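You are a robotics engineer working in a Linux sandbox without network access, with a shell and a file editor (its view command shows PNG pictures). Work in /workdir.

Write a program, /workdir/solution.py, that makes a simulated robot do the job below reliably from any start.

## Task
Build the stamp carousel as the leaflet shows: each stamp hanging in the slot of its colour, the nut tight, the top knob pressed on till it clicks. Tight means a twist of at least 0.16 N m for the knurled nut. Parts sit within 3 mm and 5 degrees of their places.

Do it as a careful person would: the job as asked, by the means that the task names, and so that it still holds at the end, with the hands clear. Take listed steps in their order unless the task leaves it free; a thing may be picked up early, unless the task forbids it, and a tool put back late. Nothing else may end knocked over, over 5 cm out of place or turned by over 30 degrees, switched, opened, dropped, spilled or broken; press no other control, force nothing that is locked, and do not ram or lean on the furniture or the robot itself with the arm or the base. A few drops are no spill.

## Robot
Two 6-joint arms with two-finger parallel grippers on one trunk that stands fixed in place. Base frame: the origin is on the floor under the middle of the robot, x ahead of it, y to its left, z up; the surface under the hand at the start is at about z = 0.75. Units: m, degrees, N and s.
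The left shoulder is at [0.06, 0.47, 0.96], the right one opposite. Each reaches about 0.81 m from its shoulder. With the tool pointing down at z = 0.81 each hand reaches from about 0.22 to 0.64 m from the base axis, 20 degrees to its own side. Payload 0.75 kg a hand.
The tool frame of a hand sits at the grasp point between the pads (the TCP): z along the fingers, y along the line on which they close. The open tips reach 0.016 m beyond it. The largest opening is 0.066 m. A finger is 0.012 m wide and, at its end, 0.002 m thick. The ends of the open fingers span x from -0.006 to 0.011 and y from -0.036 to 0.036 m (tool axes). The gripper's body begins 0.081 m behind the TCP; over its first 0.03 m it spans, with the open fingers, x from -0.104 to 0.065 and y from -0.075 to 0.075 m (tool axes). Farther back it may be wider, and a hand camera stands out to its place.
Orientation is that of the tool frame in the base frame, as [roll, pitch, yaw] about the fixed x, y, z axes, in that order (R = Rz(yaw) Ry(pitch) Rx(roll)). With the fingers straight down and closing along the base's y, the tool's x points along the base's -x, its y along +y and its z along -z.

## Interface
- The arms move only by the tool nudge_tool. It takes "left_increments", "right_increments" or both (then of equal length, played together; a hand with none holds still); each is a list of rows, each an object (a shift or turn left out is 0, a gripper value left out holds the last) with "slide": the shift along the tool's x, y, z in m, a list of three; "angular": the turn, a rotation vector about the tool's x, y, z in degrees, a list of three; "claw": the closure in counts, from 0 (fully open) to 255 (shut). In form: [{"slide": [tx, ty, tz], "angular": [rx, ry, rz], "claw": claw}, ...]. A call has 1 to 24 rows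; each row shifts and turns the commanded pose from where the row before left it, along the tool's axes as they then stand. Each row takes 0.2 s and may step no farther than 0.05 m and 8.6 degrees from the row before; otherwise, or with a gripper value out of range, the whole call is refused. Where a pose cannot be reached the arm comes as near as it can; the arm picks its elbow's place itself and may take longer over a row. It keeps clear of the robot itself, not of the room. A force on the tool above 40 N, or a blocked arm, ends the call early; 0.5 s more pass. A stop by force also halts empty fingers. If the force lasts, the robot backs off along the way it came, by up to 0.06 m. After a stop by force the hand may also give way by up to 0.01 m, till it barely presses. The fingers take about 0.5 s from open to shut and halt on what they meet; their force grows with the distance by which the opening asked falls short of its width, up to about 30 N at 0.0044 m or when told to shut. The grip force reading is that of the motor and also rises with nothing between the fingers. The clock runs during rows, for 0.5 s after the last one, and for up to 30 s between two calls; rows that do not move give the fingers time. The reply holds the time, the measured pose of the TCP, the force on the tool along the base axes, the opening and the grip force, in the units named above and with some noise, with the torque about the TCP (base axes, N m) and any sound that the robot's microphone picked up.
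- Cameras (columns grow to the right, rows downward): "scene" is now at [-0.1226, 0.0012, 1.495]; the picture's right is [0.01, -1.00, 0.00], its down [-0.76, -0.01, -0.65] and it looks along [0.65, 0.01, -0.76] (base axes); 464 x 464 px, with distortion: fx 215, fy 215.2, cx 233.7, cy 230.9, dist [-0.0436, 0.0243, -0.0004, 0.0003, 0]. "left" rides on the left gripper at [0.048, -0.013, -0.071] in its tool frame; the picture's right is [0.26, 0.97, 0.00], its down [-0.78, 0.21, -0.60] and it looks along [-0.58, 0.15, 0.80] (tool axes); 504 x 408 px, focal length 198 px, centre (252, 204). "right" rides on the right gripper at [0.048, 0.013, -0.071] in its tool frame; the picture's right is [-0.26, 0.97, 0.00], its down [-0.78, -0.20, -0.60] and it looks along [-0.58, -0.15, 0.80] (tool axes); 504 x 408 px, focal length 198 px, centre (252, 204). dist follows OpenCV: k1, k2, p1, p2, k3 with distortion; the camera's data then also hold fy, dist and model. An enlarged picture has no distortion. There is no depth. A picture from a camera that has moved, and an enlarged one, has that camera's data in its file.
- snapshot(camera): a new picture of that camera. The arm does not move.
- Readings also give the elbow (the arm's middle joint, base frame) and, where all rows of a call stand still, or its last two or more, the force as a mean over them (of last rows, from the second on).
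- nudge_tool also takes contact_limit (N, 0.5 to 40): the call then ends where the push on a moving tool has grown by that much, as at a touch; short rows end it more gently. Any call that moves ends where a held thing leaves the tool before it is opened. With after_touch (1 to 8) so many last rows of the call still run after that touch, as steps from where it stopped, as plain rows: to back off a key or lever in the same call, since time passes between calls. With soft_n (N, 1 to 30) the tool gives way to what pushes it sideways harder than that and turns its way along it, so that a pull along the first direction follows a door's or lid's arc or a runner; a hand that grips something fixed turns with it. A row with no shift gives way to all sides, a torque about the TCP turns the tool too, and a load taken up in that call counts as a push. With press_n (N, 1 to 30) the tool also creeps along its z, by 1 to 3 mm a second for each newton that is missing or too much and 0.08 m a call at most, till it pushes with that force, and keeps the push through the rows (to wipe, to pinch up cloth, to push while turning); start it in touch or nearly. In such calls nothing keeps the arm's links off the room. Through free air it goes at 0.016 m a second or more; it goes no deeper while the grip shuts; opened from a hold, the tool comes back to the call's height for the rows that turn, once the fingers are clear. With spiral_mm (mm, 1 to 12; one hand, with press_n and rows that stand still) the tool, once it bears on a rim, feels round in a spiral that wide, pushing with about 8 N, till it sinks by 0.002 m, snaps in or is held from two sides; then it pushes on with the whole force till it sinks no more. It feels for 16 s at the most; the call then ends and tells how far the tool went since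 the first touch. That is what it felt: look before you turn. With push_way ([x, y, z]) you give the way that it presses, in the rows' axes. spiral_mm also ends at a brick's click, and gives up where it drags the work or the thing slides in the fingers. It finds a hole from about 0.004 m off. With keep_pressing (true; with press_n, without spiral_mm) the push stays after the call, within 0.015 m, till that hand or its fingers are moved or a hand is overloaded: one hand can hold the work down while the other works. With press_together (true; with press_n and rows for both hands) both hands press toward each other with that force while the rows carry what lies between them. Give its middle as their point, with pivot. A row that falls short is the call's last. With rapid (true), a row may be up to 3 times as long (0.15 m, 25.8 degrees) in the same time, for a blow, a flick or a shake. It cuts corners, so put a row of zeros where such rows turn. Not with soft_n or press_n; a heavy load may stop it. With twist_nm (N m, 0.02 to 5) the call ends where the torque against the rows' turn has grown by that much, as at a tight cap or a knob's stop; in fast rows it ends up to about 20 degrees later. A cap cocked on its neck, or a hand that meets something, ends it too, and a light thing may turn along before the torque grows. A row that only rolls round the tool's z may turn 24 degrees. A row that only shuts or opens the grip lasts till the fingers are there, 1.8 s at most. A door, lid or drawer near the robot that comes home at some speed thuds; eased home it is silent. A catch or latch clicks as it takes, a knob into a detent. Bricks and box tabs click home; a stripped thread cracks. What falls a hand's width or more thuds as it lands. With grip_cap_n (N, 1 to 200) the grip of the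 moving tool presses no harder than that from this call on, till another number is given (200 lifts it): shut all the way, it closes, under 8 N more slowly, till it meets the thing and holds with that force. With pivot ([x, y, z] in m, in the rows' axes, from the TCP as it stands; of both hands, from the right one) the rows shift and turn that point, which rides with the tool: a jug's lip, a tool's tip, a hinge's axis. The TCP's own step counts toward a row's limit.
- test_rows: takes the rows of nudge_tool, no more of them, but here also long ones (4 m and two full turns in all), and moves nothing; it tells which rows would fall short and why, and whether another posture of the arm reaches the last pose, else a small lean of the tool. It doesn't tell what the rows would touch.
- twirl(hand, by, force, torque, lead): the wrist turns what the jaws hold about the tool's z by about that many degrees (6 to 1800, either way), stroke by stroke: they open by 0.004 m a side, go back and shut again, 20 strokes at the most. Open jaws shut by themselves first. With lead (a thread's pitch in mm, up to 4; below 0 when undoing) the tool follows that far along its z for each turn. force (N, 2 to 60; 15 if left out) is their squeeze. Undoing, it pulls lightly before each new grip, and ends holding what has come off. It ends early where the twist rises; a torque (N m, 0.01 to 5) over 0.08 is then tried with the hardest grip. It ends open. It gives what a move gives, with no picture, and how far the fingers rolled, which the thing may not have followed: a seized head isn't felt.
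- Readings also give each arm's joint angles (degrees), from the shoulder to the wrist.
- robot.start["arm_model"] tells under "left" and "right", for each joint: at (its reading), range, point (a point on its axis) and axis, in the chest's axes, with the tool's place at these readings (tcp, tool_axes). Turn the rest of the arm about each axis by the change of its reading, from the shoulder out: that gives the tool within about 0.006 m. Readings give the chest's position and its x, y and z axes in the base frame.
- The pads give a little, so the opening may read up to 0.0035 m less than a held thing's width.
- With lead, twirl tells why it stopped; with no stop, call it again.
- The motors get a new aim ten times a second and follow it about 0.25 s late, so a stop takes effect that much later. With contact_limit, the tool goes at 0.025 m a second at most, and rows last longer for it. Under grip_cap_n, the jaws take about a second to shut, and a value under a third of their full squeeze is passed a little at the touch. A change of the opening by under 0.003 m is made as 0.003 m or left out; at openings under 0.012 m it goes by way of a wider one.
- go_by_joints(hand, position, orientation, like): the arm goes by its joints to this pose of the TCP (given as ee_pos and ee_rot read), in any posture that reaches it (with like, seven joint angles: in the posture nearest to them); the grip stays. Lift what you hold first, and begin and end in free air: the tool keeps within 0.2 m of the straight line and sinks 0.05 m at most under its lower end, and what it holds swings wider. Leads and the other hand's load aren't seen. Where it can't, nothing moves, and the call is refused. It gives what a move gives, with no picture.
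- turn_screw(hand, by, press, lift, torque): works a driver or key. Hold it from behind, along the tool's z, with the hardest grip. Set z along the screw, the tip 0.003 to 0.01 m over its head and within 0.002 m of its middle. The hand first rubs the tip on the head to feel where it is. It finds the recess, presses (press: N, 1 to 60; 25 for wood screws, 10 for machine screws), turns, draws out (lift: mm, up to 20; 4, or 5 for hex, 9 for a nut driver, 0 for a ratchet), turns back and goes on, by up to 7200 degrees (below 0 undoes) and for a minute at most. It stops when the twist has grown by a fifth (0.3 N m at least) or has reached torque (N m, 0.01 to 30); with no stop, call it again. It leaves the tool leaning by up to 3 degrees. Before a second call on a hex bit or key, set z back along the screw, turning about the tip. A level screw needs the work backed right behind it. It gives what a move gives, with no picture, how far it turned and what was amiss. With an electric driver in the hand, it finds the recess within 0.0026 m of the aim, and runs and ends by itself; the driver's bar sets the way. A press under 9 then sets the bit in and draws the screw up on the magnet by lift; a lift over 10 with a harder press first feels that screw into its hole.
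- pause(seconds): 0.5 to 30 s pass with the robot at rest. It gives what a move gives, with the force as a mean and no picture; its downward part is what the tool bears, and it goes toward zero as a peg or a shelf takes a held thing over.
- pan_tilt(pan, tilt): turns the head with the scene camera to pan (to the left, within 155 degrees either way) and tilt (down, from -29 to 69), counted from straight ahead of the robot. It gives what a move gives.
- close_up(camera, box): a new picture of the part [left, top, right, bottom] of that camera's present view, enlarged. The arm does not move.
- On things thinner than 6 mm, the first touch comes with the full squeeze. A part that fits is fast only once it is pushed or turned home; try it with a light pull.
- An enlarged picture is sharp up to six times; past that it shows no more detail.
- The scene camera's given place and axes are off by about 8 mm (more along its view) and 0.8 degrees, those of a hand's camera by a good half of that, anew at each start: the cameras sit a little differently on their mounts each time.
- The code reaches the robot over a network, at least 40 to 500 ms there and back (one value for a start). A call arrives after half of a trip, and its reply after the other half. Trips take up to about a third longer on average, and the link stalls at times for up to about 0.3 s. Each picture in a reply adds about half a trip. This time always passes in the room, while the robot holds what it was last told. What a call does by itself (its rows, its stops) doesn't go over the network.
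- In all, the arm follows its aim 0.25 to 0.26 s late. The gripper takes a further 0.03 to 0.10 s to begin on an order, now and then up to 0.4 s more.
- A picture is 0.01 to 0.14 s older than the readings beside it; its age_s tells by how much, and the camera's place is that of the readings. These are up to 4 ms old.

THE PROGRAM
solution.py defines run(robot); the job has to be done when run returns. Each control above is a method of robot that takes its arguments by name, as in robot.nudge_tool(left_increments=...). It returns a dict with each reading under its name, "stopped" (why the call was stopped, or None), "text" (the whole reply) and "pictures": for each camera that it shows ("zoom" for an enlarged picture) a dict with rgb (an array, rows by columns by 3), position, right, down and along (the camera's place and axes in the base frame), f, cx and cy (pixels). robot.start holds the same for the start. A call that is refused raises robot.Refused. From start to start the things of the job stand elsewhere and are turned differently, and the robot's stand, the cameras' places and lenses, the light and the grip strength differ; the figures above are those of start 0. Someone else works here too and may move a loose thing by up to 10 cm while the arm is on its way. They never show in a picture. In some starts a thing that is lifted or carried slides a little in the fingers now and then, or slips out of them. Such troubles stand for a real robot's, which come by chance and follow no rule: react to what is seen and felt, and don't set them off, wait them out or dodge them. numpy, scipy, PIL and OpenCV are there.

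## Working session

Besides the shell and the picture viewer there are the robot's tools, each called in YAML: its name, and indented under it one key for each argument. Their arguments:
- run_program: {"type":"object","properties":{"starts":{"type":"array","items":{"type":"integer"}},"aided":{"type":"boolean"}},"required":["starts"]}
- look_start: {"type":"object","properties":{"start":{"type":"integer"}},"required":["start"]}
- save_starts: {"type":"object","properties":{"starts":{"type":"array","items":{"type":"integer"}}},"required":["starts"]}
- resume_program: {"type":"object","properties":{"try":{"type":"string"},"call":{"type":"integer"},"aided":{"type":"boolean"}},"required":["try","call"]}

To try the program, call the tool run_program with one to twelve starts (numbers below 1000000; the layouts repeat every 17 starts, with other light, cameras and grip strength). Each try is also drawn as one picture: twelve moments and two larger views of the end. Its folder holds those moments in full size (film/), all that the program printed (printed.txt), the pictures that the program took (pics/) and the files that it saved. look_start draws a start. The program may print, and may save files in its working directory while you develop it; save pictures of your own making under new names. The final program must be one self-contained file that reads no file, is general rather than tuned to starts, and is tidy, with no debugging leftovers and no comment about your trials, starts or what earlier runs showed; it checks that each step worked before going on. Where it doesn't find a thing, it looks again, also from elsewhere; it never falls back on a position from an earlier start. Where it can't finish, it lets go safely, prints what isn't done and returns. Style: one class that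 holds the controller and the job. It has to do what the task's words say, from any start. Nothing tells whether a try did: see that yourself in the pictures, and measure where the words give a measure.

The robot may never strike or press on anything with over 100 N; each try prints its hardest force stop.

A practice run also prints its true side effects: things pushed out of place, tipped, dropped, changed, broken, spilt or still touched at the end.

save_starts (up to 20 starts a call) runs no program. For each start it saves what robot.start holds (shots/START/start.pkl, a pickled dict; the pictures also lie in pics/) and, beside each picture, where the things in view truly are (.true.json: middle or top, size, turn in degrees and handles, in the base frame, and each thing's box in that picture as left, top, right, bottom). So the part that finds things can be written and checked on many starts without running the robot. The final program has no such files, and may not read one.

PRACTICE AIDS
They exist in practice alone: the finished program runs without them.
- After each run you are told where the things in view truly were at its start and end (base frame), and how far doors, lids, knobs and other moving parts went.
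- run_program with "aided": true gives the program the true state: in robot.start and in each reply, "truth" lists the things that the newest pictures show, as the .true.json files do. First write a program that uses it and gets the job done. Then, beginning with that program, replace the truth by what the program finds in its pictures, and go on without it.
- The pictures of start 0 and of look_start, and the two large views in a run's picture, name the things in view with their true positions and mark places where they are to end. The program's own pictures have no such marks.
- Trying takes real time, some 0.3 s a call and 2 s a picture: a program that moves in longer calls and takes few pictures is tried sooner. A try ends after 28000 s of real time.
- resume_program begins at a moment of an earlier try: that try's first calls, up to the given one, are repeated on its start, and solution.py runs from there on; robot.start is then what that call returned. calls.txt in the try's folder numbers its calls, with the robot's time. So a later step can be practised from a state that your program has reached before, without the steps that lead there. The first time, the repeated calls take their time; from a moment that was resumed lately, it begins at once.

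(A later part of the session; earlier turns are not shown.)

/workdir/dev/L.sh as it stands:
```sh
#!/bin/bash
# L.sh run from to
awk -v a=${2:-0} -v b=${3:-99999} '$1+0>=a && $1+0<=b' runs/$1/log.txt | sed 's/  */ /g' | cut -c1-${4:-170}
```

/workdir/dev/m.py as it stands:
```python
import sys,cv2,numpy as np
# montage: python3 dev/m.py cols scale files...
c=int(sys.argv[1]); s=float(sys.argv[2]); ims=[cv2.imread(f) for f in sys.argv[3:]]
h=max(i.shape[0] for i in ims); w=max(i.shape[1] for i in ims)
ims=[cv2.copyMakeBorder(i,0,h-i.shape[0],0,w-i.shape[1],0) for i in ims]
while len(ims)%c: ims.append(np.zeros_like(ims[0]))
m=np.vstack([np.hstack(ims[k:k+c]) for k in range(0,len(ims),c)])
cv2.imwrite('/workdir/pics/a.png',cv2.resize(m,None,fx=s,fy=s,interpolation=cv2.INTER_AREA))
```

run_program:
  starts: [138,142,144,150,151,157,162,165,168,182]

```text
start 138: the program ran to its end; ended at 2266 s after 1026 calls; force stops 0; side effects: none; picture: runs/040_start138/film.png
truly, at the start (base frame, m): carousel foot middle [0.48, 0.023, 0.839], turned -78.0 degrees; short sleeve middle [0.328, -0.097, 0.768], turned 55.0 degrees; large slotted disc middle [0.401, 0.374, 0.764], turned -90.0 degrees; knob stamp middle [0.472, -0.343, 0.781], turned 39.0 degrees; knob stamp middle [0.352, -0.166, 0.781], turned -20.0 degrees; knob stamp middle [0.411, -0.339, 0.781], turned 80.0 degrees; knob stamp middle [0.427, -0.107, 0.776], turned 78.0 degrees; knob stamp middle [0.359, -0.326, 0.781], turned 56.0 degrees; knob stamp middle [0.426, -0.217, 0.781], turned 145.0 degrees; long sleeve middle [0.386, -0.384, 0.78], turned -3.0 degrees; small slotted disc middle [0.401, 0.207, 0.764], turned -90.0 degrees; knob stamp middle [0.361, -0.27, 0.781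], turned -92.0 degrees; knob stamp middle [0.497, -0.241, 0.781], turned -72.0 degrees; knob stamp middle [0.423, -0.16, 0.781], turned -18.0 degrees; knob stamp middle [0.489, -0.439, 0.781], turned -165.0 degrees; knob stamp middle [0.419, -0.272, 0.781], turned 56.0 degrees
truly, at the end (base frame, m): carousel foot middle [0.466, 0.025, 0.839], turned -123.0 degrees; large slotted disc middle [0.466, 0.024, 0.814], turned -85.0 degrees; knob stamp middle [0.472, -0.035, 0.802], turned 170.0 degrees; knob stamp middle [0.461, 0.084, 0.802], turned -19.0 degrees; knob stamp middle [0.412, 0.05, 0.802], turned 36.0 degrees; knob stamp middle [0.418, -0.01, 0.802], turned 110.0 degrees; small slotted disc middle [0.466, 0.024, 0.884], turned -26.0 degrees; knob stamp middle [0.506, 0.004, 0.872], turned 60.0 degrees; knob stamp middle [0.505, 0.05, 0.872], turned 145.0 degrees; knob stamp middle [0.464, 0.07, 0.872], turned -111.0 degrees; knob stamp middle [0.427, 0.045, 0.872], turned -161.0 degrees; knob stamp middle [0.429, 0.0, 0.872], turned 29.0 degrees; knob stamp middle [0.469, -0.02, 0.872], turned 180.0 degrees; thrust collar middle [0.466, 0.024, 0.898], turned -131.0 degrees; knurled nut middle [0.466, 0.025, 0.911], turned 141.0 degrees; top knob middle [0.466, 0.025, 0.932], turned 175.0 degrees
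The carousel is built.

start 142: the program ran to its end; ended at 2047 s after 1034 calls; force stops 0; side effects: none; picture: runs/040_start142/film.png
truly, at the start (base frame, m): carousel foot middle [0.506, 0.06, 0.839], turned -98.0 degrees; short sleeve middle [0.459, -0.311, 0.773], turned 177.0 degrees; large slotted disc middle [0.492, 0.411, 0.764], turned -101.0 degrees; knob stamp middle [0.532, -0.378, 0.781], turned -79.0 degrees; knob stamp middle [0.393, -0.104, 0.781], turned -52.0 degrees; knob stamp middle [0.456, -0.213, 0.781], turned -120.0 degrees; knob stamp middle [0.452, -0.159, 0.781], turned 22.0 degrees; knob stamp middle [0.389, -0.252, 0.781], turned -104.0 degrees; knob stamp middle [0.509, -0.103, 0.781], turned 96.0 degrees; long sleeve middle [0.476, -0.366, 0.78], turned -131.0 degrees; small slotted disc middle [0.421, 0.248, 0.764], turned -161.0 degrees; knob stamp middle [0.342, -0.052, 0.776], turned -174.0 degrees; knob stamp middle [0.51, -0.159, 0.781], turned -52.0 degrees; knob stamp middle [0.413, -0.325, 0.781], turned 105.0 degrees; knob stamp middle [0.511, -0.271, 0.781], turned 22.0 degrees; knob stamp middle [0.567, -0.055, 0.776], turned -71.0 degrees
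truly, at the end (base frame, m): carousel foot middle [0.498, 0.062, 0.839], turned -128.0 degrees; large slotted disc middle [0.499, 0.062, 0.814], turned -72.0 degrees; knob stamp middle [0.518, 0.005, 0.802], turned 51.0 degrees; knob stamp middle [0.48, 0.118, 0.802], turned -55.0 degrees; knob stamp middle [0.441, 0.074, 0.802], turned -115.0 degrees; knob stamp middle [0.459, 0.018, 0.802], turned 73.0 degrees; small slotted disc middle [0.499, 0.062, 0.884], turned 49.0 degrees; knob stamp middle [0.528, 0.096, 0.872], turned -34.0 degrees; knob stamp middle [0.484, 0.104, 0.872], turned 171.0 degrees; knob stamp middle [0.455, 0.07, 0.872], turned 104.0 degrees; knob stamp middle [0.47, 0.028, 0.872], turned 12.0 degrees; knob stamp middle [0.514, 0.019, 0.872], turned -34.0 degrees; knob stamp middle [0.543, 0.053, 0.872], turned -171.0 degrees; thrust collar middle [0.499, 0.062, 0.898], turned 131.0 degrees; knurled nut middle [0.498, 0.062, 0.911], turned -136.0 degrees; top knob middle [0.498, 0.062, 0.932], turned -101.0 degrees
The carousel is built.

start 144: the program ran to its end; ended at 1949 s after 1066 calls; force stops 0; side effects: none; picture: runs/040_start144/film.png
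truly, at the start (base frame, m): carousel foot middle [0.461, 0.156, 0.839], turned -88.0 degrees; short sleeve middle [0.291, -0.043, 0.768], turned -158.0 degrees; large slotted disc middle [0.395, 0.504, 0.764], turned -77.0 degrees; knob stamp middle [0.523, 0.048, 0.776], turned -180.0 degrees; knob stamp middle [0.347, 0.005, 0.781], turned -53.0 degrees; knob stamp middle [0.409, -0.106, 0.781], turned 129.0 degrees; knob stamp middle [0.403, 0.059, 0.776], turned 180.0 degrees; knob stamp middle [0.347, -0.163, 0.781], turned 58.0 degrees; knob stamp middle [0.463, 0.005, 0.781], turned 95.0 degrees; long sleeve middle [0.478, -0.303, 0.775], turned -113.0 degrees; small slotted disc middle [0.433, 0.342, 0.764], turned -77.0 degrees; knob stamp middle [0.393, -0.053, 0.781], turned -167.0 degrees; knob stamp middle [0.482, -0.262, 0.781], turned -81.0 degrees; knob stamp middle [0.405, 0.005, 0.781], turned -16.0 degrees; knob stamp middle [0.479, -0.168, 0.781], turned -127.0 degrees; knob stamp middle [0.414, -0.17, 0.781], turned 66.0 degrees
truly, at the end (base frame, m): carousel foot middle [0.461, 0.158, 0.839], turned -97.0 degrees; large slotted disc middle [0.461, 0.158, 0.814], turned 163.0 degrees; knob stamp middle [0.404, 0.175, 0.802], turned 173.0 degrees; knob stamp middle [0.418, 0.117, 0.802], turned 16.0 degrees; knob stamp middle [0.475, 0.1, 0.802], turned -88.0 degrees; knob stamp middle [0.447, 0.216, 0.802], turned 102.0 degrees; small slotted disc middle [0.462, 0.158, 0.884], turned 162.0 degrees; knob stamp middle [0.419, 0.171, 0.872], turned -158.0 degrees; knob stamp middle [0.429, 0.128, 0.872], turned 21.0 degrees; knob stamp middle [0.471, 0.114, 0.872], turned 106.0 degrees; knob stamp middle [0.504, 0.143, 0.872], turned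 81.0 degrees; knob stamp middle [0.495, 0.187, 0.872], turned -29.0 degrees; knob stamp middle [0.453, 0.201, 0.872], turned 156.0 degrees; thrust collar middle [0.461, 0.158, 0.898], turned -54.0 degrees; knurled nut middle [0.461, 0.158, 0.911], turned 9.0 degrees; top knob middle [0.461, 0.158, 0.932], turned -78.0 degrees
The carousel is built.

start 150: the program ran to its end; ended at 2081 s after 1146 calls; force stops 0; side effects: none; picture: runs/040_start150/film.png
truly, at the start (base frame, m): carousel foot middle [0.539, 0.21, 0.839], turned 158.0 degrees; short sleeve middle [0.439, -0.251, 0.768], turned 156.0 degrees; large slotted disc middle [0.476, 0.587, 0.764], turned -81.0 degrees; knob stamp middle [0.455, -0.113, 0.781], turned -90.0 degrees; knob stamp middle [0.579, 0.031, 0.776], turned 89.0 degrees; knob stamp middle [0.513, -0.057, 0.781], turned -16.0 degrees; knob stamp middle [0.459, 0.017, 0.781], turned -136.0 degrees; knob stamp middle [0.343, -0.253, 0.776], turned 132.0 degrees; knob stamp middle [0.513, 0.055, 0.781], turned 95.0 degrees; long sleeve middle [0.339, -0.204, 0.775], turned 109.0 degrees; small slotted disc middle [0.474, 0.428, 0.764], turned -161.0 degrees; knob stamp middle [0.397, -0.057, 0.781], turned -90.0 degrees; knob stamp middle [0.513, -0.001, 0.781], turned -53.0 degrees; knob stamp middle [0.457, 0.069, 0.781], turned -13.0 degrees; knob stamp middle [0.45, -0.192, 0.781], turned -27.0 degrees; knob stamp middle [0.455, -0.057, 0.781], turned 58.0 degrees
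truly, at the end (base frame, m): carousel foot middle [0.536, 0.214, 0.839], turned 150.0 degrees; large slotted disc middle [0.537, 0.214, 0.814], turned -65.0 degrees; knob stamp middle [0.561, 0.16, 0.802], turned 124.0 degrees; knob stamp middle [0.512, 0.269, 0.802], turned -122.0 degrees; knob stamp middle [0.477, 0.22, 0.802], turned 163.0 degrees; knob stamp middle [0.502, 0.165, 0.802], turned -136.0 degrees; small slotted disc middle [0.537, 0.215, 0.884], turned -124.0 degrees; knob stamp middle [0.512, 0.177, 0.872], turned 55.0 degrees; knob stamp middle [0.557, 0.175, 0.872], turned 142.0 degrees; knob stamp middle [0.582, 0.212, 0.872], turned -120.0 degrees; knob stamp middle [0.562, 0.252, 0.872], turned -48.0 degrees; knob stamp middle [0.517, 0.256, 0.872], turned 77.0 degrees; knob stamp middle [0.492, 0.217, 0.872], turned -70.0 degrees; thrust collar middle [0.537, 0.214, 0.898], turned 62.0 degrees; knurled nut middle [0.536, 0.214, 0.911], turned -76.0 degrees; top knob middle [0.536, 0.214, 0.932], turned 93.0 degrees
The carousel is built.

start 151: the program ran to its end; ended at 2217 s after 1161 calls; force stops 0; side effects: none; picture: runs/040_start151/film.png
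truly, at the start (base frame, m): carousel foot middle [0.514, 0.117, 0.839], turned -89.0 degrees; short sleeve middle [0.338, -0.154, 0.768], turned 33.0 degrees; large slotted disc middle [0.458, 0.459, 0.764], turned -86.0 degrees; knob stamp middle [0.455, -0.213, 0.781], turned -90.0 degrees; knob stamp middle [0.397, -0.045, 0.781], turned -53.0 degrees; knob stamp middle [0.538, -0.194, 0.781], turned -145.0 degrees; knob stamp middle [0.455, -0.101, 0.781], turned 21.0 degrees; knob stamp middle [0.398, -0.251, 0.781], turned 112.0 degrees; knob stamp middle [0.505, -0.037, 0.781], turned -91.0 degrees; long sleeve middle [0.531, -0.352, 0.775], turned 69.0 degrees; small slotted disc middle [0.438, 0.296, 0.764], turned 101.0 degrees; knob stamp middle [0.407, -0.202, 0.781], turned -82.0 degrees; knob stamp middle [0.513, -0.101, 0.781], turned -53.0 degrees; knob stamp middle [0.455, -0.045, 0.781], turned -16.0 degrees; knob stamp middle [0.539, -0.279, 0.781], turned -132.0 degrees; knob stamp middle [0.455, -0.157, 0.781], turned 58.0 degrees
truly, at the end (base frame, m): carousel foot middle [0.438, 0.138, 0.839], turned -88.0 degrees; large slotted disc middle [0.438, 0.138, 0.814], turned -35.0 degrees; knob stamp middle [0.443, 0.197, 0.802], turned 124.0 degrees; knob stamp middle [0.389, 0.171, 0.802], turned -22.0 degrees; knob stamp middle [0.384, 0.113, 0.802], turned 139.0 degrees; knob stamp middle [0.433, 0.078, 0.802], turned -82.0 degrees; small slotted disc middle [0.438, 0.138, 0.884], turned -16.0 degrees; knob stamp middle [0.481, 0.125, 0.872], turned 115.0 degrees; knob stamp middle [0.471, 0.169, 0.872], turned -141.0 degrees; knob stamp middle [0.427, 0.181, 0.872], turned -5.0 degrees; knob stamp middle [0.395, 0.149, 0.872],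 turned -93.0 degrees; knob stamp middle [0.406, 0.107, 0.872], turned 136.0 degrees; knob stamp middle [0.448, 0.094, 0.872], turned -134.0 degrees; thrust collar middle [0.438, 0.138, 0.898], turned 177.0 degrees; knurled nut middle [0.438, 0.138, 0.911], turned -93.0 degrees; top knob middle [0.438, 0.138, 0.932], turned -75.0 degrees
The carousel is built.

start 157: the program ran to its end; ended at 2576 s after 1523 calls; force stops 0; side effects: none; picture: runs/040_start157/film.png
truly, at the start (base frame, m): carousel foot middle [0.495, 0.117, 0.839], turned 176.0 degrees; short sleeve middle [0.534, -0.265, 0.773], turned 95.0 degrees; large slotted disc middle [0.5, 0.479, 0.764], turned -95.0 degrees; knob stamp middle [0.493, -0.302, 0.781], turned -169.0 degrees; knob stamp middle [0.397, -0.045, 0.781], turned -53.0 degrees; knob stamp middle [0.513, -0.157, 0.781], turned -16.0 degrees; knob stamp middle [0.455, -0.101, 0.781], turned 21.0 degrees; knob stamp middle [0.405, -0.259, 0.781], turned 154.0 degrees; knob stamp middle [0.509, 0.008, 0.776], turned -33.0 degrees; long sleeve middle [0.455, -0.27, 0.78], turned -90.0 degrees; small slotted disc middle [0.485, 0.313, 0.764], turned -95.0 degrees; knob stamp middle [0.397, -0.157, 0.781], turned -90.0 degrees; knob stamp middle [0.511, -0.07, 0.781], turned 176.0 degrees; knob stamp middle [0.455, -0.045, 0.781], turned -16.0 degrees; knob stamp middle [0.513, -0.213, 0.781], turned 21.0 degrees; knob stamp middle [0.455, -0.157, 0.781], turned 58.0 degrees
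truly, at the end (base frame, m): carousel foot middle [0.495, 0.117, 0.839], turned 176.0 degrees; large slotted disc middle [0.495, 0.117, 0.814], turned -68.0 degrees; knob stamp middle [0.519, 0.058, 0.803], turned 67.0 degrees; knob stamp middle [0.555, 0.107, 0.802], turned -151.0 degrees; knob stamp middle [0.532, 0.163, 0.802], turned -26.0 degrees; knob stamp middle [0.473, 0.171, 0.802], turned 62.0 degrees; knob stamp middle [0.436, 0.125, 0.802], turned -162.0 degrees; knob stamp middle [0.456, 0.066, 0.803], turned 117.0 degrees; long sleeve middle [0.495, 0.117, 0.849], turned -40.0 degrees; small slotted disc middle [0.547, 0.337, 0.764], turned 77.0 degrees; knob stamp middle [0.397, -0.157, 0.781], turned -90.0 degrees; knob stamp middle [0.511, -0.07, 0.781], turned 176.0 degrees; knob stamp middle [0.455, -0.045, 0.781], turned -16.0 degrees; knob stamp middle [0.513, -0.213, 0.781], turned 21.0 degrees; knob stamp middle [0.455, -0.157, 0.781], turned 58.0 degrees; knob stamp middle [0.397, -0.101, 0.781], turned 95.0 degrees
Not done: thread the small disc; fill the small disc; thread the washer; tighten the nut; press on the knob

start 162: the program ran to its end; ended at 2513 s after 1321 calls; force stops 0; side effects: none; picture: runs/040_start162/film.png
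truly, at the start (base frame, m): carousel foot middle [0.504, 0.086, 0.839], turned -106.0 degrees; short sleeve middle [0.545, -0.313, 0.773], turned -34.0 degrees; large slotted disc middle [0.444, 0.447, 0.764], turned -163.0 degrees; knob stamp middle [0.455, -0.213, 0.781], turned -90.0 degrees; knob stamp middle [0.52, -0.043, 0.781], turned 22.0 degrees; knob stamp middle [0.513, -0.157, 0.781], turned -16.0 degrees; knob stamp middle [0.537, -0.267, 0.781], turned -44.0 degrees; knob stamp middle [0.397, -0.213, 0.781], turned 58.0 degrees; knob stamp middle [0.331, -0.165, 0.776], turned 157.0 degrees; long sleeve middle [0.464, -0.26, 0.78], turned -151.0 degrees; small slotted disc middle [0.43, 0.278, 0.764], turned -89.0 degrees; knob stamp middle [0.397, -0.157, 0.781], turned -90.0 degrees; knob stamp middle [0.513, -0.101, 0.781], turned -53.0 degrees; knob stamp middle [0.447, -0.029, 0.781], turned 82.0 degrees; knob stamp middle [0.513, -0.213, 0.781], turned 21.0 degrees; knob stamp middle [0.453, -0.096, 0.781], turned 0.0 degrees
truly, at the end (base frame, m): carousel foot middle [0.495, 0.088, 0.839], turned -128.0 degrees; large slotted disc middle [0.495, 0.088, 0.814], turned -95.0 degrees; knob stamp middle [0.49, 0.029, 0.802], turned 77.0 degrees; knob stamp middle [0.5, 0.147, 0.802], turned -9.0 degrees; knob stamp middle [0.445, 0.121, 0.802], turned 72.0 degrees; knob stamp middle [0.441, 0.062, 0.802], turned -141.0 degrees; small slotted disc middle [0.494, 0.088, 0.884], turned 145.0 degrees; knob stamp middle [0.457, 0.113, 0.872], turned -80.0 degrees; knob stamp middle [0.454, 0.069, 0.872], turned 17.0 degrees; knob stamp middle [0.491, 0.044, 0.872], turned 143.0 degrees; knob stamp middle [0.531, 0.062, 0.872], turned -141.0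 degrees; knob stamp middle [0.535, 0.107, 0.872], turned -114.0 degrees; knob stamp middle [0.498, 0.132, 0.872], turned 93.0 degrees; thrust collar middle [0.494, 0.088, 0.898], turned 121.0 degrees; knurled nut middle [0.495, 0.088, 0.911], turned 32.0 degrees; top knob middle [0.495, 0.088, 0.932], turned -140.0 degrees
The carousel is built.

start 165: the program ran to its end; ended at 3079 s after 1442 calls; force stops 0; side effects: none; picture: runs/040_start165/film.png
truly, at the start (base frame, m): carousel foot middle [0.565, 0.177, 0.839], turned -80.0 degrees; short sleeve middle [0.539, -0.237, 0.773], turned 35.0 degrees; large slotted disc middle [0.556, 0.507, 0.764], turned -90.0 degrees; knob stamp middle [0.505, -0.163, 0.781], turned -90.0 degrees; knob stamp middle [0.478, -0.101, 0.781], turned -37.0 degrees; knob stamp middle [0.553, -0.11, 0.781], turned -1.0 degrees; knob stamp middle [0.583, 0.058, 0.776], turned -66.0 degrees; knob stamp middle [0.447, -0.163, 0.781], turned 58.0 degrees; knob stamp middle [0.563, 0.005, 0.781], turned 95.0 degrees; long sleeve middle [0.418, -0.301, 0.775], turned 2.0 degrees; small slotted disc middle [0.556, 0.34, 0.764], turned -90.0 degrees; knob stamp middle [0.382, -0.081, 0.776], turned 101.0 degrees; knob stamp middle [0.591, -0.06, 0.781], turned 74.0 degrees; knob stamp middle [0.509, 0.021, 0.781], turned -143.0 degrees; knob stamp middle [0.563, -0.163, 0.781], turned 21.0 degrees; knob stamp middle [0.539, -0.058, 0.781], turned -64.0 degrees
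truly, at the end (base frame, m): carousel foot middle [0.557, 0.181, 0.839], turned -95.0 degrees; large slotted disc middle [0.558, 0.181, 0.814], turned -74.0 degrees; knob stamp middle [0.575, 0.124, 0.802], turned 136.0 degrees; knob stamp middle [0.541, 0.237, 0.802], turned -96.0 degrees; knob stamp middle [0.5, 0.194, 0.802], turned 72.0 degrees; knob stamp middle [0.517, 0.138, 0.802], turned -123.0 degrees; small slotted disc middle [0.558, 0.181, 0.884], turned 163.0 degrees; knob stamp middle [0.515, 0.193, 0.872], turned 112.0 degrees; knob stamp middle [0.525, 0.15, 0.872], turned 150.0 degrees; knob stamp middle [0.568, 0.137, 0.872], turned -28.0 degrees; knob stamp middle [0.601, 0.167, 0.872], turned -141.0 degrees; knob stamp middle [0.59, 0.211, 0.872], turned -168.0 degrees; knob stamp middle [0.547, 0.224, 0.872], turned 104.0 degrees; thrust collar middle [0.558, 0.181, 0.898], turned 93.0 degrees; knurled nut middle [0.557, 0.181, 0.911], turned 75.0 degrees; top knob middle [0.557, 0.181, 0.932], turned 20.0 degrees
The carousel is built.

start 168: the program ran to its end; ended at 6309 s after 2796 calls; force stops 0; side effects: none; picture: runs/040_start168/film.png
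truly, at the start (base frame, m): carousel foot middle [0.514, 0.117, 0.839], turned -89.0 degrees; short sleeve middle [0.338, -0.154, 0.768], turned 33.0 degrees; large slotted disc middle [0.458, 0.459, 0.764], turned -86.0 degrees; knob stamp middle [0.455, -0.213, 0.781], turned -90.0 degrees; knob stamp middle [0.397, -0.045, 0.781], turned -53.0 degrees; knob stamp middle [0.538, -0.194, 0.781], turned -145.0 degrees; knob stamp middle [0.455, -0.101, 0.781], turned 21.0 degrees; knob stamp middle [0.398, -0.251, 0.781], turned 112.0 degrees; knob stamp middle [0.505, -0.037, 0.781], turned -91.0 degrees; long sleeve middle [0.531, -0.352, 0.775], turned 69.0 degrees; small slotted disc middle [0.438, 0.296, 0.764], turned 101.0 degrees; knob stamp middle [0.407, -0.202, 0.781], turned -82.0 degrees; knob stamp middle [0.513, -0.101, 0.781], turned -53.0 degrees; knob stamp middle [0.455, -0.045, 0.781], turned -16.0 degrees; knob stamp middle [0.539, -0.279, 0.781], turned -132.0 degrees; knob stamp middle [0.455, -0.157, 0.781], turned 58.0 degrees
truly, at the end (base frame, m): carousel foot middle [0.506, 0.118, 0.839], turned -103.0 degrees; large slotted disc middle [0.506, 0.117, 0.814], turned 157.0 degrees; knob stamp middle [0.451, 0.141, 0.802], turned -64.0 degrees; knob stamp middle [0.458, 0.081, 0.802], turned 8.0 degrees; knob stamp middle [0.512, 0.058, 0.802], turned 5.0 degrees; knob stamp middle [0.498, 0.176, 0.802], turned -70.0 degrees; small slotted disc middle [0.506, 0.117, 0.884], turned -23.0 degrees; knob stamp middle [0.547, 0.099, 0.872], turned 117.0 degrees; knob stamp middle [0.543, 0.144, 0.872], turned -157.0 degrees; knob stamp middle [0.501, 0.161, 0.872], turned -15.0 degrees; knob stamp middle [0.465, 0.133, 0.872], turned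 -97.0 degrees; knob stamp middle [0.471, 0.09, 0.872], turned 138.0 degrees; knob stamp middle [0.512, 0.072, 0.872], turned -145.0 degrees; thrust collar middle [0.506, 0.117, 0.898], turned -173.0 degrees; knurled nut middle [0.506, 0.118, 0.911], turned -99.0 degrees; top knob middle [0.556, 0.032, 0.764], turned 40.0 degrees
Not done: press on the knob

start 182: the program ran to its end; ended at 2920 s after 1291 calls; force stops 0; side effects: none; picture: runs/040_start182/film.png
truly, at the start (base frame, m): carousel foot middle [0.565, 0.177, 0.839], turned -80.0 degrees; short sleeve middle [0.539, -0.237, 0.773], turned 35.0 degrees; large slotted disc middle [0.556, 0.507, 0.764], turned -90.0 degrees; knob stamp middle [0.505, -0.163, 0.781], turned -90.0 degrees; knob stamp middle [0.478, -0.101, 0.781], turned -37.0 degrees; knob stamp middle [0.553, -0.11, 0.781], turned -1.0 degrees; knob stamp middle [0.583, 0.058, 0.776], turned -66.0 degrees; knob stamp middle [0.447, -0.163, 0.781], turned 58.0 degrees; knob stamp middle [0.563, 0.005, 0.781], turned 95.0 degrees; long sleeve middle [0.418, -0.301, 0.775], turned 2.0 degrees; small slotted disc middle [0.556, 0.34, 0.764], turned -90.0 degrees; knob stamp middle [0.382, -0.081, 0.776], turned 101.0 degrees; knob stamp middle [0.591, -0.06, 0.781], turned 74.0 degrees; knob stamp middle [0.509, 0.021, 0.781], turned -143.0 degrees; knob stamp middle [0.563, -0.163, 0.781], turned 21.0 degrees; knob stamp middle [0.539, -0.058, 0.781], turned -64.0 degrees
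truly, at the end (base frame, m): carousel foot middle [0.555, 0.175, 0.839], turned -90.0 degrees; large slotted disc middle [0.555, 0.174, 0.814], turned -70.0 degrees; knob stamp middle [0.576, 0.118, 0.802], turned 109.0 degrees; knob stamp middle [0.535, 0.23, 0.802], turned -93.0 degrees; knob stamp middle [0.496, 0.186, 0.802], turned 82.0 degrees; knob stamp middle [0.516, 0.128, 0.802], turned -119.0 degrees; small slotted disc middle [0.555, 0.174, 0.884], turned 168.0 degrees; knob stamp middle [0.511, 0.183, 0.872], turned 118.0 degrees; knob stamp middle [0.525, 0.141, 0.872], turned 153.0 degrees; knob stamp middle [0.569, 0.131, 0.872], turned -25.0 degrees; knob stamp middle [0.599, 0.164, 0.872], turned -131.0 degrees; knob stamp middle [0.585, 0.207, 0.872], turned -166.0 degrees; knob stamp middle [0.541, 0.216, 0.872], turned 110.0 degrees; thrust collar middle [0.555, 0.174, 0.898], turned 104.0 degrees; knurled nut middle [0.555, 0.175, 0.911], turned 88.0 degrees; top knob middle [0.555, 0.175, 0.932], turned 19.0 degrees
The carousel is built.
```

```bash
cd /workdir; for d in runs/040_*; do echo "== $d"; grep -E "TROUBLE|CRASH|>find |>stand_up|>shift_aside|REFUSED" $d/log.txt | cut -c1-150 | head -40; done
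```

```text
== runs/040_start138
177 TROUBLE the red is not where it was | hang:1983 slide_in:1946 fetch:1636 pick:2145 pick:1421 lose:1411
185 >find red
366 >shift_aside long sleeve left 22
== runs/040_start142
110 >shift_aside short sleeve left 19
350 >shift_aside long sleeve left 20
581 >shift_aside washer left 16
629 >shift_aside nut left 16
981 >shift_aside knob left 16
== runs/040_start144
166 >shift_aside blue left 8
236 >shift_aside yellow left 8
362 >shift_aside long sleeve left 0
442 >shift_aside gray left 8
486 >shift_aside brown left 8
561 >shift_aside teal left 8
692 >shift_aside nut left 0
979 >find knob
1015 >shift_aside knob left 0
== runs/040_start150
123 >shift_aside short sleeve left 4
225 >shift_aside red left 8
272 >shift_aside orange left 8
314 >shift_aside yellow left 8
386 >shift_aside blue left 8
435 >shift_aside long sleeve left 6
585 >shift_aside brown left 8
693 >shift_aside washer left 2
735 >find nut
765 >stand_up nut
784 >find nut
796 >shift_aside nut left 2
1084 >shift_aside knob left 2
== runs/040_start151
104 TROUBLE the post is not where it was | thread:1762 bring:1744 _ft:2195 find_tip:1691
111 >shift_aside short sleeve left 0
354 >shift_aside long sleeve left 0
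430 >shift_aside teal left 8
477 >shift_aside pink left 8
545 >shift_aside gray left 8
590 >shift_aside brown left 8
670 >shift_aside washer left 0
719 >shift_aside nut left 0
1003 >find knob
1030 >stand_up knob
1049 >find knob
1054 >stand_up knob
1075 >find knob
1080 >stand_up knob
1097 >find knob
1108 >shift_aside knob left 0
== runs/040_start157
115 >shift_aside short sleeve left 7
215 >shift_aside red left 8
282 >shift_aside yellow left 8
326 >shift_aside green left 8
372 >shift_aside blue left 8
421 >shift_aside long sleeve left 8
476 TROUBLE the left arm stopped: stopped in row 18 (left hand): the held thing left the tool; the commanded pose is now the measured one | thread:176
484 >find small disc
651 TROUBLE the small disc is nowhere to be seen | thread:1762 bring:1739 ready:1609 find:1317
659 >find small disc
824 TROUBLE the small disc is nowhere to be seen | thread:1762 bring:1739 ready:1609 find:1317
831 >find small disc
997 TROUBLE the small disc is nowhere to be seen | thread:1762 bring:1739 ready:1609 find:1317
1004 >find small disc
1171 TROUBLE the small disc is nowhere to be seen | thread:1762 bring:1739 ready:1609 find:1317
1178 >find small disc
1345 TROUBLE the small disc is nowhere to be seen | thread:1762 bring:1739 ready:1609 find:1317
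1352 >find small disc
1518 TROUBLE the small disc is nowhere to be seen | thread:1762 bring:1739 ready:1609 find:1317
== runs/040_start162
112 >shift_aside short sleeve left 14
186 >shift_aside red left 8
301 >shift_aside purple left 8
348 >shift_aside blue left 8
392 >shift_aside green left 8
447 >shift_aside long sleeve left 15
523 >shift_aside gray left 8
568 >shift_aside brown left 8
640 >shift_aside teal left 8
687 >shift_aside pink left 8
762 >shift_aside washer left 12
814 >shift_aside nut left 12
1219 >stand_up knob
1236 >find knob
1241 >stand_up knob
1259 >find knob
1270 >shift_aside knob left 11
== runs/040_start165
110 >shift_aside short sleeve left 14
186 >shift_aside purple left 8
233 >shift_aside red left 8
239 TROUBLE the red is not where it was | hang:1983 slide_in:1946 fetch:1635 shift_aside:1628 pick:2145 pick:1421 lose:1411
246 >find red
271 >shift_aside red left 8
315 >shift_aside orange left 8
329 TROUBLE the right arm stopped: stopped in row 11 (right hand): the held thing left the tool; the commanded pose is now the measured one | hang:198
338 >find orange
413 >stand_up orange
435 >find orange
473 >shift_aside yellow left 8
521 >shift_aside green left 8
578 >shift_aside blue left 8
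637 >shift_aside long sleeve left 16
725 >shift_aside gray left 8
777 >shift_aside brown left 8
853 >shift_aside teal left 8
958 >shift_aside washer left 12
1012 >shift_aside nut left 12
1373 >shift_aside knob left 11
== runs/040_start168
109 >shift_aside short sleeve left 13
192 >shift_aside blue left 8
238 >shift_aside green left 8
288 >shift_aside yellow left 8
364 >shift_aside red left 8
408 >shift_aside purple left 8
458 >shift_aside long sleeve left 14
540 >shift_aside teal left 8
586 >shift_aside pink left 8
661 >shift_aside gray left 8
709 >shift_aside brown left 8
786 >shift_aside washer left 11
833 >shift_aside nut left 11
1196 >find knob
1421 TROUBLE the knob is nowhere to be seen | press_on:1843 bring:1739 ready:1609 find:1317
1425 >find knob
1643 TROUBLE the knob is nowhere to be seen | press_on:1843 bring:1739 ready:1609 find:1317
1648 >find knob
1877 TROUBLE the knob is nowhere to be seen | press_on:1843 bring:1739 ready:1609 find:1317
1881 >find knob
2107 TROUBLE the knob is nowhere to be seen | press_on:1843 bring:1739 ready:1609 find:1317
2112 >find knob
2336 TROUBLE the knob is nowhere to be seen | press_on:1843 bring:1739 ready:1609 find:1317
2340 >find knob
2564 TROUBLE the knob is nowhere to be seen | press_on:1843 bring:1739 ready:1609 find:1317
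2568 >find knob
2791 TROUBLE the knob is nowhere to be seen | press_on:1843 bring:1739 ready:1609 find:1317
== runs/040_start182
110 >shift_aside short sleeve left 15
190 >shift_aside purple left 8
236 >shift_aside red left 8
282 >shift_aside orange left 8
329 >shift_aside yellow left 8
379 >shift_aside green left 8
429 >shift_aside blue left 8
479 >shift_aside long sleeve left 16
552 >shift_aside gray left 8
598 >shift_aside brown left 8
674 >shift_aside teal left 8
782 >shift_aside washer left 12
834 >shift_aside nut left 12
866 TROUBLE the left arm stopped: stopped in row 6 (left hand): the held thing left the tool; the commanded pose is now the measured one | tighten:178
872 >find nut
1235 >shift_aside knob left 12
```

```bash
cd /workdir; dev/L.sh 040_start157 455 660 190 | head -90; ls runs/040_start157/dbg | awk -F_ '$1>465 && $1<660' | head -60
```

```text
455 move [494.8 116.8 824.8] [-0.6 0.4 -0.3] F [ 3.5 -2.4 7. ]
458 move [494.9 116.8 910.4] [-0.3 0. 2.5] F [-4.1 3.7 -7.9]
461 on_post long sleeve 1.4 q0.75 [-0.2 0.1]
461 SAVE before thread small disc t=851 cpu=53
466 tip left 6 [494.6 116.5 929.9] [-0.8 0.2 1.9]
466 PICK left small disc 6 [485.2 312.3 755. ]
469 confirm small disc q0.84 [ 0. -0.2 -0.1] [-0. 0.] yaw -0.0
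469 grasp left small disc room 41.3 z [ 9.8 -3.6 -99.5] axis [ -0. 0. 100.]
470 settle [-0.3 -0.1 -0.4] -> [-0.3 -0.1 -0.4] 0
471 move [485.2 312.1 754.9] [ 0.4 -0. 0.3] F [2.5 0.1 5.1]
471 settle [ 0.4 -0. 0.3] -> [ 0.4 -0. 0.3] 0
473 move [485.3 312.3 774.9] [-0.3 0.3 1.4] F [ 0. 0.6 -9.1]
474 hold left small disc q0.78 w28.1 [ 3.3 -0.4 27.2] d [-0.1 -0.4 0.5] [-0.1 0. 0. ]
474 >enter left [494.6 116.5 929.9] 0.007
475 TEXT nudge_tool ['stopped in row 18 (left hand): the held thing left the tool; the commanded pose is now the measured one']
476 TROUBLE the left arm stopped: stopped in row 18 (left hand): the held thing left the tool; the commanded pose is now the measured one | thread:1762 bring:1746 enter:1697 travel:508 follo
476 >recover
476 >empty left
479 move [493.1 136.2 996. ] [-0.5 0.4 0.3] F [-21.6 17.7 -10.2]
480 >foot_stays
481 <foot_stays True
484 on_post small disc none q0.84 [-0.1 0.3]
484 >find small disc
484 >scan [348.1 -17.7] [648.1 282.3]
502 confirm small disc NONE
502 inspect small disc [583.6 94.8 764.8] NONE
507 confirm small disc NONE
507 inspect small disc [572.3 66.3 765.1] NONE
512 confirm small disc NONE
512 inspect small disc [553.4 288.5 764.7] NONE
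512 >scan [ 234.6 -217.7] [734.6 482.3]
557 confirm small disc NONE
557 inspect small disc [ 449.9 -155.5 764.8] NONE
562 confirm small disc NONE
562 inspect small disc [ 391. -101.7 765.9] NONE
567 confirm small disc NONE
567 inspect small disc [450. -47.1 764.5] NONE
567 >scan [ 234.6 -700. ] [734.6 700. ]
641 confirm small disc NONE
641 inspect small disc [ 387. -100.4 764.5] NONE
646 confirm small disc NONE
646 inspect small disc [ 658.6 -324.1 764.4] NONE
651 confirm small disc NONE
651 inspect small disc [443.5 -46.2 764.6] NONE
651 TROUBLE the small disc is nowhere to be seen | thread:1762 bring:1739 ready:1609 find:1317
651 >recover
653 move [422.6 -56.6 892.8] [ 0.3 -0.1 -0.6] F [-0.7 -0.8 -7. ]
655 >foot_stays
656 <foot_stays True
659 on_post small disc none q0.84 [-0.1 0.3]
659 >find small disc
659 >scan [348.1 -17.7] [648.1 282.3]
0466_tip.jpg
0469_confirm0_small_disc.jpg
0474_hold_small_disc.jpg
0484_post_small_disc.jpg
0502_confirm0_small_disc.jpg
0502_confirm1_small_disc.jpg
0502_inspect0_small_disc.jpg
0502_inspect1_small_disc.jpg
0507_confirm0_small_disc.jpg
0507_confirm1_small_disc.jpg
0507_inspect0_small_disc.jpg
0507_inspect1_small_disc.jpg
0512_confirm0_small_disc.jpg
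0512_confirm1_small_disc.jpg
0512_inspect0_small_disc.jpg
0512_inspect1_small_disc.jpg
0557_confirm0_small_disc.jpg
0557_confirm1_small_disc.jpg
0557_inspect0_small_disc.jpg
0557_inspect1_small_disc.jpg
0562_confirm0_small_disc.jpg
0562_confirm1_small_disc.jpg
0562_inspect0_small_disc.jpg
0562_inspect1_small_disc.jpg
0567_confirm0_small_disc.jpg
0567_confirm1_small_disc.jpg
0567_inspect0_small_disc.jpg
0567_inspect1_small_disc.jpg
0641_confirm0_small_disc.jpg
0641_confirm1_small_disc.jpg
0641_inspect0_small_disc.jpg
0641_inspect1_small_disc.jpg
0646_confirm0_small_disc.jpg
0646_confirm1_small_disc.jpg
0646_inspect0_small_disc.jpg
0646_inspect1_small_disc.jpg
0651_confirm0_small_disc.jpg
0651_confirm1_small_disc.jpg
0651_inspect0_small_disc.jpg
0651_inspect1_small_disc.jpg
0659_post_small_disc.jpg
```

View /workdir/runs/040_start157/film.png

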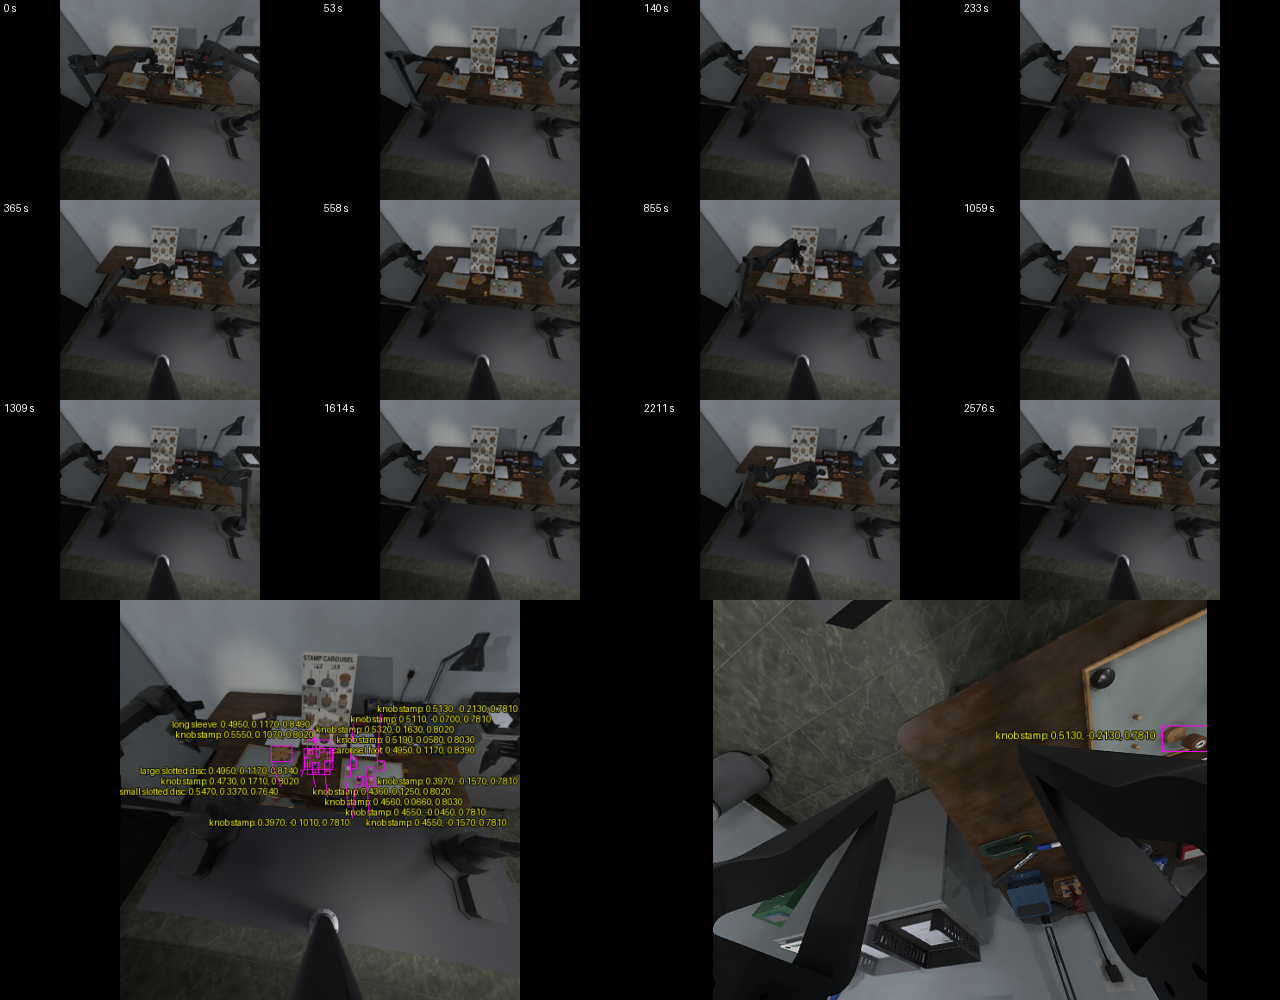

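View /workdir/runs/040_start168/film.png

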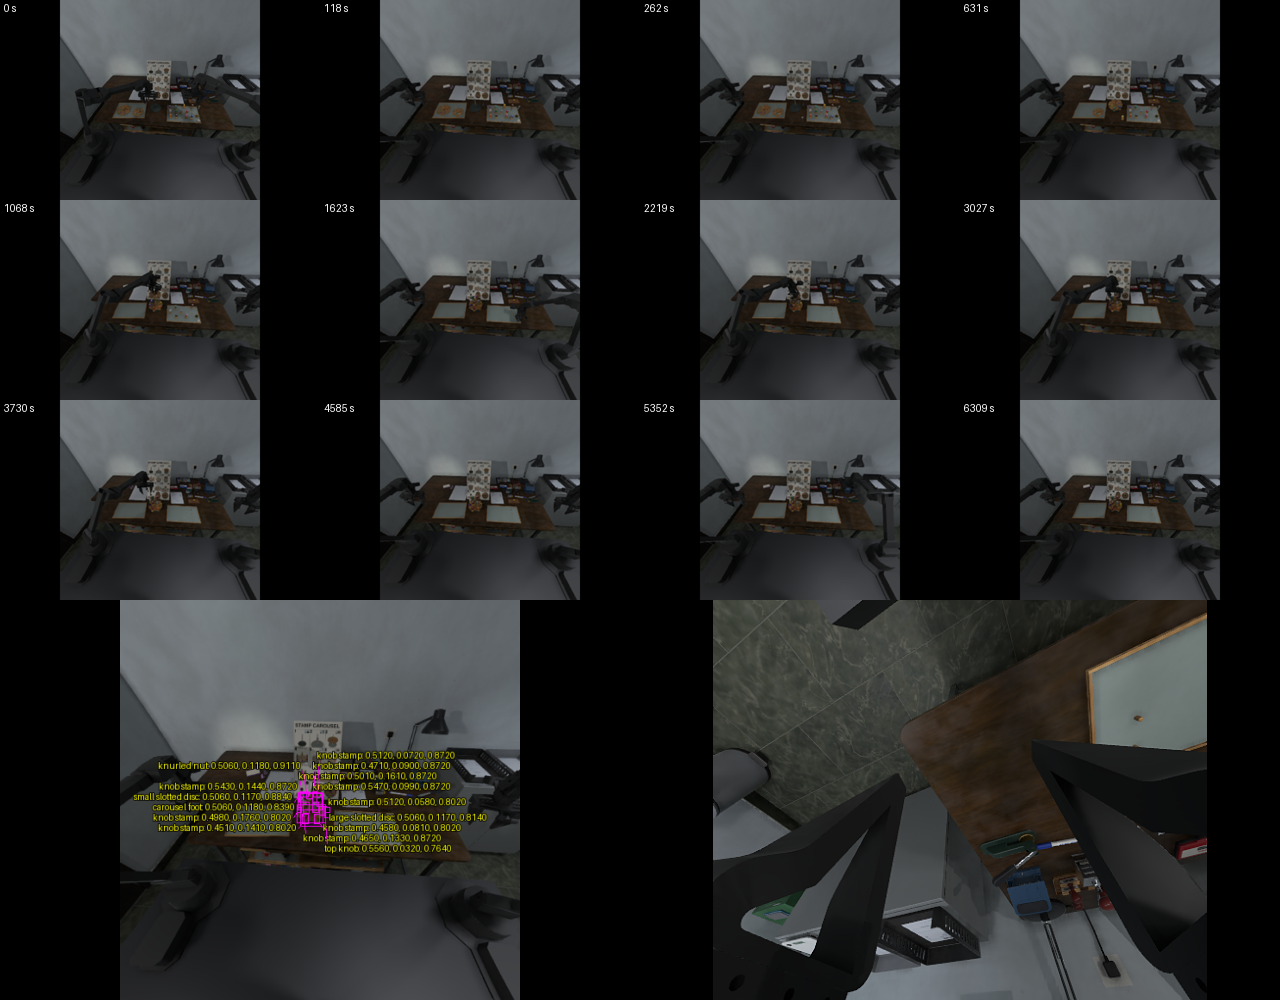

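```bash
cd /workdir; grep -E "inspect knob|>find|>scan|TROUBLE" runs/040_start168/log.txt | cut -c1-170 | head -50; echo; grep -E "inspect knob|>find |>scan|TROUBLE" runs/040_start151/log.txt | cut -c1-170 | head -30
```

```text
104 inspect knob [563.4  30.6 763.1] NONE
1196 >find knob
1203 inspect knob [ 463.8 -145.3  768. ] NONE
1203 >scan [ 313.8 -295.3] [613.8   4.7]
1228 inspect knob [573.2  14.1 766.5] NONE
1228 inspect knob [560.8  26.  763. ] NONE
1233 inspect knob [464.7   1.8 763. ] NONE
1241 inspect knob [622.4  -6.  766.8] NONE
1246 inspect knob [582.8 -76.3 765.5] NONE
1251 inspect knob [496.6   3.5 765.5] NONE
1251 >scan [ 256.6 -495.3] [756.6 204.7]
1295 inspect knob [685.1 113.2 768. ] NONE
1300 inspect knob [259.6 196.2 768. ] NONE
1307 inspect knob [ 663.9 -330.3  763. ] NONE
1312 inspect knob [ 257.9 -150.6  766. ] NONE
1319 inspect knob [692.3 113.7 766.4] NONE
1326 inspect knob [ 259.5 -112.   766.1] NONE
1326 >scan [ 256.6 -700. ] [756.6 700. ]
1398 inspect knob [685.2 115.7 768. ] NONE
1404 inspect knob [ 657.6 -327.2  768. ] NONE
1409 inspect knob [ 257.7 -107.1  766.1] NONE
1414 inspect knob [256.6 -68.6 766.2] NONE
1421 inspect knob [689.5 109.  766.4] NONE
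1421 TROUBLE the knob is nowhere to be seen | press_on:1843 bring:1739 ready:1609 find:1317
1425 >find knob
1431 inspect knob [ 463.8 -145.3  768. ] NONE
1431 >scan [ 313.8 -295.3] [613.8   4.7]
1456 inspect knob [571.   13.7 766.8] NONE
1456 inspect knob [561.1  26.  763. ] NONE
1462 inspect knob [ 629.3 -274.1  765.7] NONE
1467 inspect knob [ 574.6 -260.   766.4] NONE
1472 inspect knob [ 574.6 -284.   766. ] NONE
1472 >scan [ 256.6 -495.3] [756.6 204.7]
1515 inspect knob [685.8 113.4 768. ] NONE
1520 inspect knob [259.4 195.9 768. ] NONE
1527 inspect knob [ 663.9 -330.3  763. ] NONE
1533 inspect knob [692.4 113.6 766.1] NONE
1540 inspect knob [ 257.8 -150.4  766. ] NONE
1547 inspect knob [569.2  55.9 765.7] NONE
1547 >scan [ 256.6 -700. ] [756.6 700. ]
1618 inspect knob [684.7 115.6 768. ] NONE
1624 inspect knob [ 657.7 -327.2  768. ] NONE
1629 inspect knob [ 257.9 -107.   766. ] NONE
1636 inspect knob [689.6 109.1 766.3] NONE
1643 inspect knob [256.7 -68.8 766.1] NONE
1643 TROUBLE the knob is nowhere to be seen | press_on:1843 bring:1739 ready:1609 find:1317
1648 >find knob
1654 inspect knob [ 463.8 -145.3  768. ] NONE
1654 >scan [ 313.8 -295.3] [613.8   4.7]
1679 inspect knob [571.2  13.8 766.4] NONE

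104 TROUBLE the post is not where it was | thread:1762 bring:1744 _ft:2195 find_tip:1691
1003 >find knob
1010 inspect knob [ 464.8 -145.1  768. ] NONE
1010 >scan [ 314.8 -295.1] [614.8   4.9]
1030 inspect knob [561.8  26.2 763. ] q0.60 m0.47 [562.3  30.4 766.4] 777.1 axis [-11.6  54.6 -83. ]
1049 >find knob
1054 inspect knob [ 410.6 -261.   770.6] q0.84 m0.82 [ 411.9 -260.7  767.9] 778.6 axis [ 18.9  53.2 -82.6]
1075 >find knob
1080 inspect knob [ 351.9 -383.9  762.2] q0.57 m0.56 [ 352.7 -385.1  762.3] 762.2 axis [97.  24.4  0.1]
1097 >find knob
1102 inspect knob [ 496.7 -231.7  768.6] q0.88 m0.82 [ 497.2 -231.9  767.7] 754.7 axis [ -0.  -0. 100.]
```

```bash
cd /workdir; D=runs/040_start157/dbg; E=runs/040_start168/dbg; F=runs/040_start151/dbg; ls $E | grep -E "^(0104|1228|1456)"; python3 dev/m.py 3 1 $D/0512_inspect0* $D/0512_inspect1* $E/0104_inspect0* $E/0104_inspect1* $E/1228_inspect0* $E/1228_inspect1* $F/1030_inspect0* $F/1030_inspect1* $E/1456_inspect1*; sed -n 505,514p runs/040_start157/calls.txt | cut -c1-150; ls runs/040_start157/pics | sed -n 1,5p; cat dev/rp.py | head -40; cat dev/t64.py
```

```text
0104_inspect0_knob.jpg
0104_inspect1_knob.jpg
1228_inspect0_knob.jpg
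1228_inspect1_knob.jpg
1456_inspect0_knob.jpg
1456_inspect1_knob.jpg
505 934.4 s close_up
506 938.1 s nudge_tool
507 938.3 s close_up
508 939.6 s nudge_tool
509 945.1 s nudge_tool
510 945.2 s close_up
511 948.6 s nudge_tool
512 948.7 s close_up
513 954.0 s nudge_tool
514 954.1 s close_up
000_left.json
000_left.png
000_right.json
000_right.png
000_scene.json
"""replay a run with its own code from its first checkpoint; hooks may collect data"""
import sys,os,glob,pickle,importlib.util,tempfile,copy,cv2,numpy as np
class Refused(Exception): pass
class End(BaseException): pass
def decode(r):
    r=dict(r); r['pictures']={c:{k:(cv2.imdecode(v,cv2.IMREAD_UNCHANGED) if k=='rgb' else v) for k,v in p.items()} for c,p in r.get('pictures',{}).items()}
    return r
def replay(run,hook,first=None,last=10**9,base=0):
    run=os.path.abspath(run); spec=importlib.util.spec_from_file_location('sol',run+'/solution.py'); M=importlib.util.module_from_spec(spec); spec.loader.exec_module(M)
    states=sorted(glob.glob(run+'/state_*.pkl')); state=states[0] if first is None else [s for s in states if int(s[-8:-4])<=first][-1]
    n0=int(state[-8:-4]); f=open(run+'/calls.pkl','rb'); st=pickle.load(f)
    for _ in range(n0-base): pickle.load(f)
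    os.chdir(tempfile.mkdtemp()); M._overlay=lambda *a:None; M.Dev.save=lambda *a:None
    class Fake:
        def __init__(s): s.start=st[2]; s.Refused=Refused; s.n=n0; s.start=decode(st[2])
        def __getattr__(s,name):
            def g(**kw):
                try: n,k,r=pickle.load(f)
                except EOFError: raise End
                s.n+=1
                if n!=name or s.n>last: print('diverged' if n!=name else 'stop',s.n,n,name); raise End
                if 'refused' in r: raise Refused(r['refused'])
                return decode(r)
            return g
    M.Logged.put=lambda *a:None
    F=Fake(); hook(M,F)
    try: M.main(F,state)
    except End: pass
def slim(view):
    v=copy.copy(view); v.maps={}; v.eye='hand' if view.eye.name!='scene' else None; v.rgb=cv2.imencode('.png',view.rgb)[1]; return v
def full(v):
    v=copy.copy(v); v.maps={}; v.rgb=cv2.imdecode(v.rgb,-1); return v
import sys,pickle,glob,time,numpy as np
sys.path.insert(0,'/workdir/dev'); import build; core=build.load(); from rp import decode,Refused
from core import *
np.set_printoptions(suppress=True,precision=1,linewidth=200)
def job(run,n):
    st=pickle.load(open(run+'/calls.pkl','rb'))
    J=core.StampCarousel(Record(start=decode(st[2]),Refused=Refused)); s=[s for s in sorted(glob.glob(run+'/state_*.pkl')) if int(s[-8:-4])<=n][-1]
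    vars(J).update(pickle.load(open(s,'rb'))); J.failed_grasps=[]; return J
def fallen(J,name):
    t=J.things[name]; t0=time.process_time()
    ends=[t,J.flipped(t)] if t.kind in J.REVERSIBLE else [t]
    O=[o for a,e in product(J.arms,ends) for o in J.fallen_grasps(a,e)]
    b=J.cheapest(O,lambda o:J.hindrance(o.arm,t,o.pose) if J.comfortable(o.arm,o.pose) else np.inf)
    if b is None: print(name,'NONE'); return
    print(name,J.middle(t)/MM,'axis',t.rotation[:,2]*100,'->',b.arm.name,'cost %.1f room %.1f'%(b.cost,J.grasp_room(b.arm,t,b.pose)/MM),'z',b.pose.rotation[:,2]*100,'askew %.0f'%np.degrees(np.arcsin(b.pose.rotation[:,1]@t.rotation[:,2])),np.array(b.endings),len(O),'%.1fs'%(time.process_time()-t0)); return b
def up(J,name):
    t=J.things[name]; a=J.nearer(t.position); b=J.best_grasp(a,t,0)
    print(name,t.position/MM,a.name,'turn',b.turn,'tilt',b.tilt,'shift',(b.pose.point-t.position)/MM,'room %.1f'%(J.grasp_room(a,t,b.pose)/MM))
if __name__=='__main__':
    fallen(job('runs/039_start134',154),'knob')
    for r in sorted(glob.glob('runs/03[789]_*')):
        S=sorted(glob.glob(r+'/state_*.pkl')); J=job(r,int(S[0][-8:-4])); log=open(r+'/log.txt').read().splitlines(); print('==',r)
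        for name,tag in (('washer','thread washer'),('nut','tighten nut'),('knob','press_on knob')):
            n=[int(l.split()[0]) for l in log if 'SAVE before '+tag in l]
            if n: J=job(r,n[0]); (up if J.is_upright(J.things[name]) else fallen)(J,name)
```

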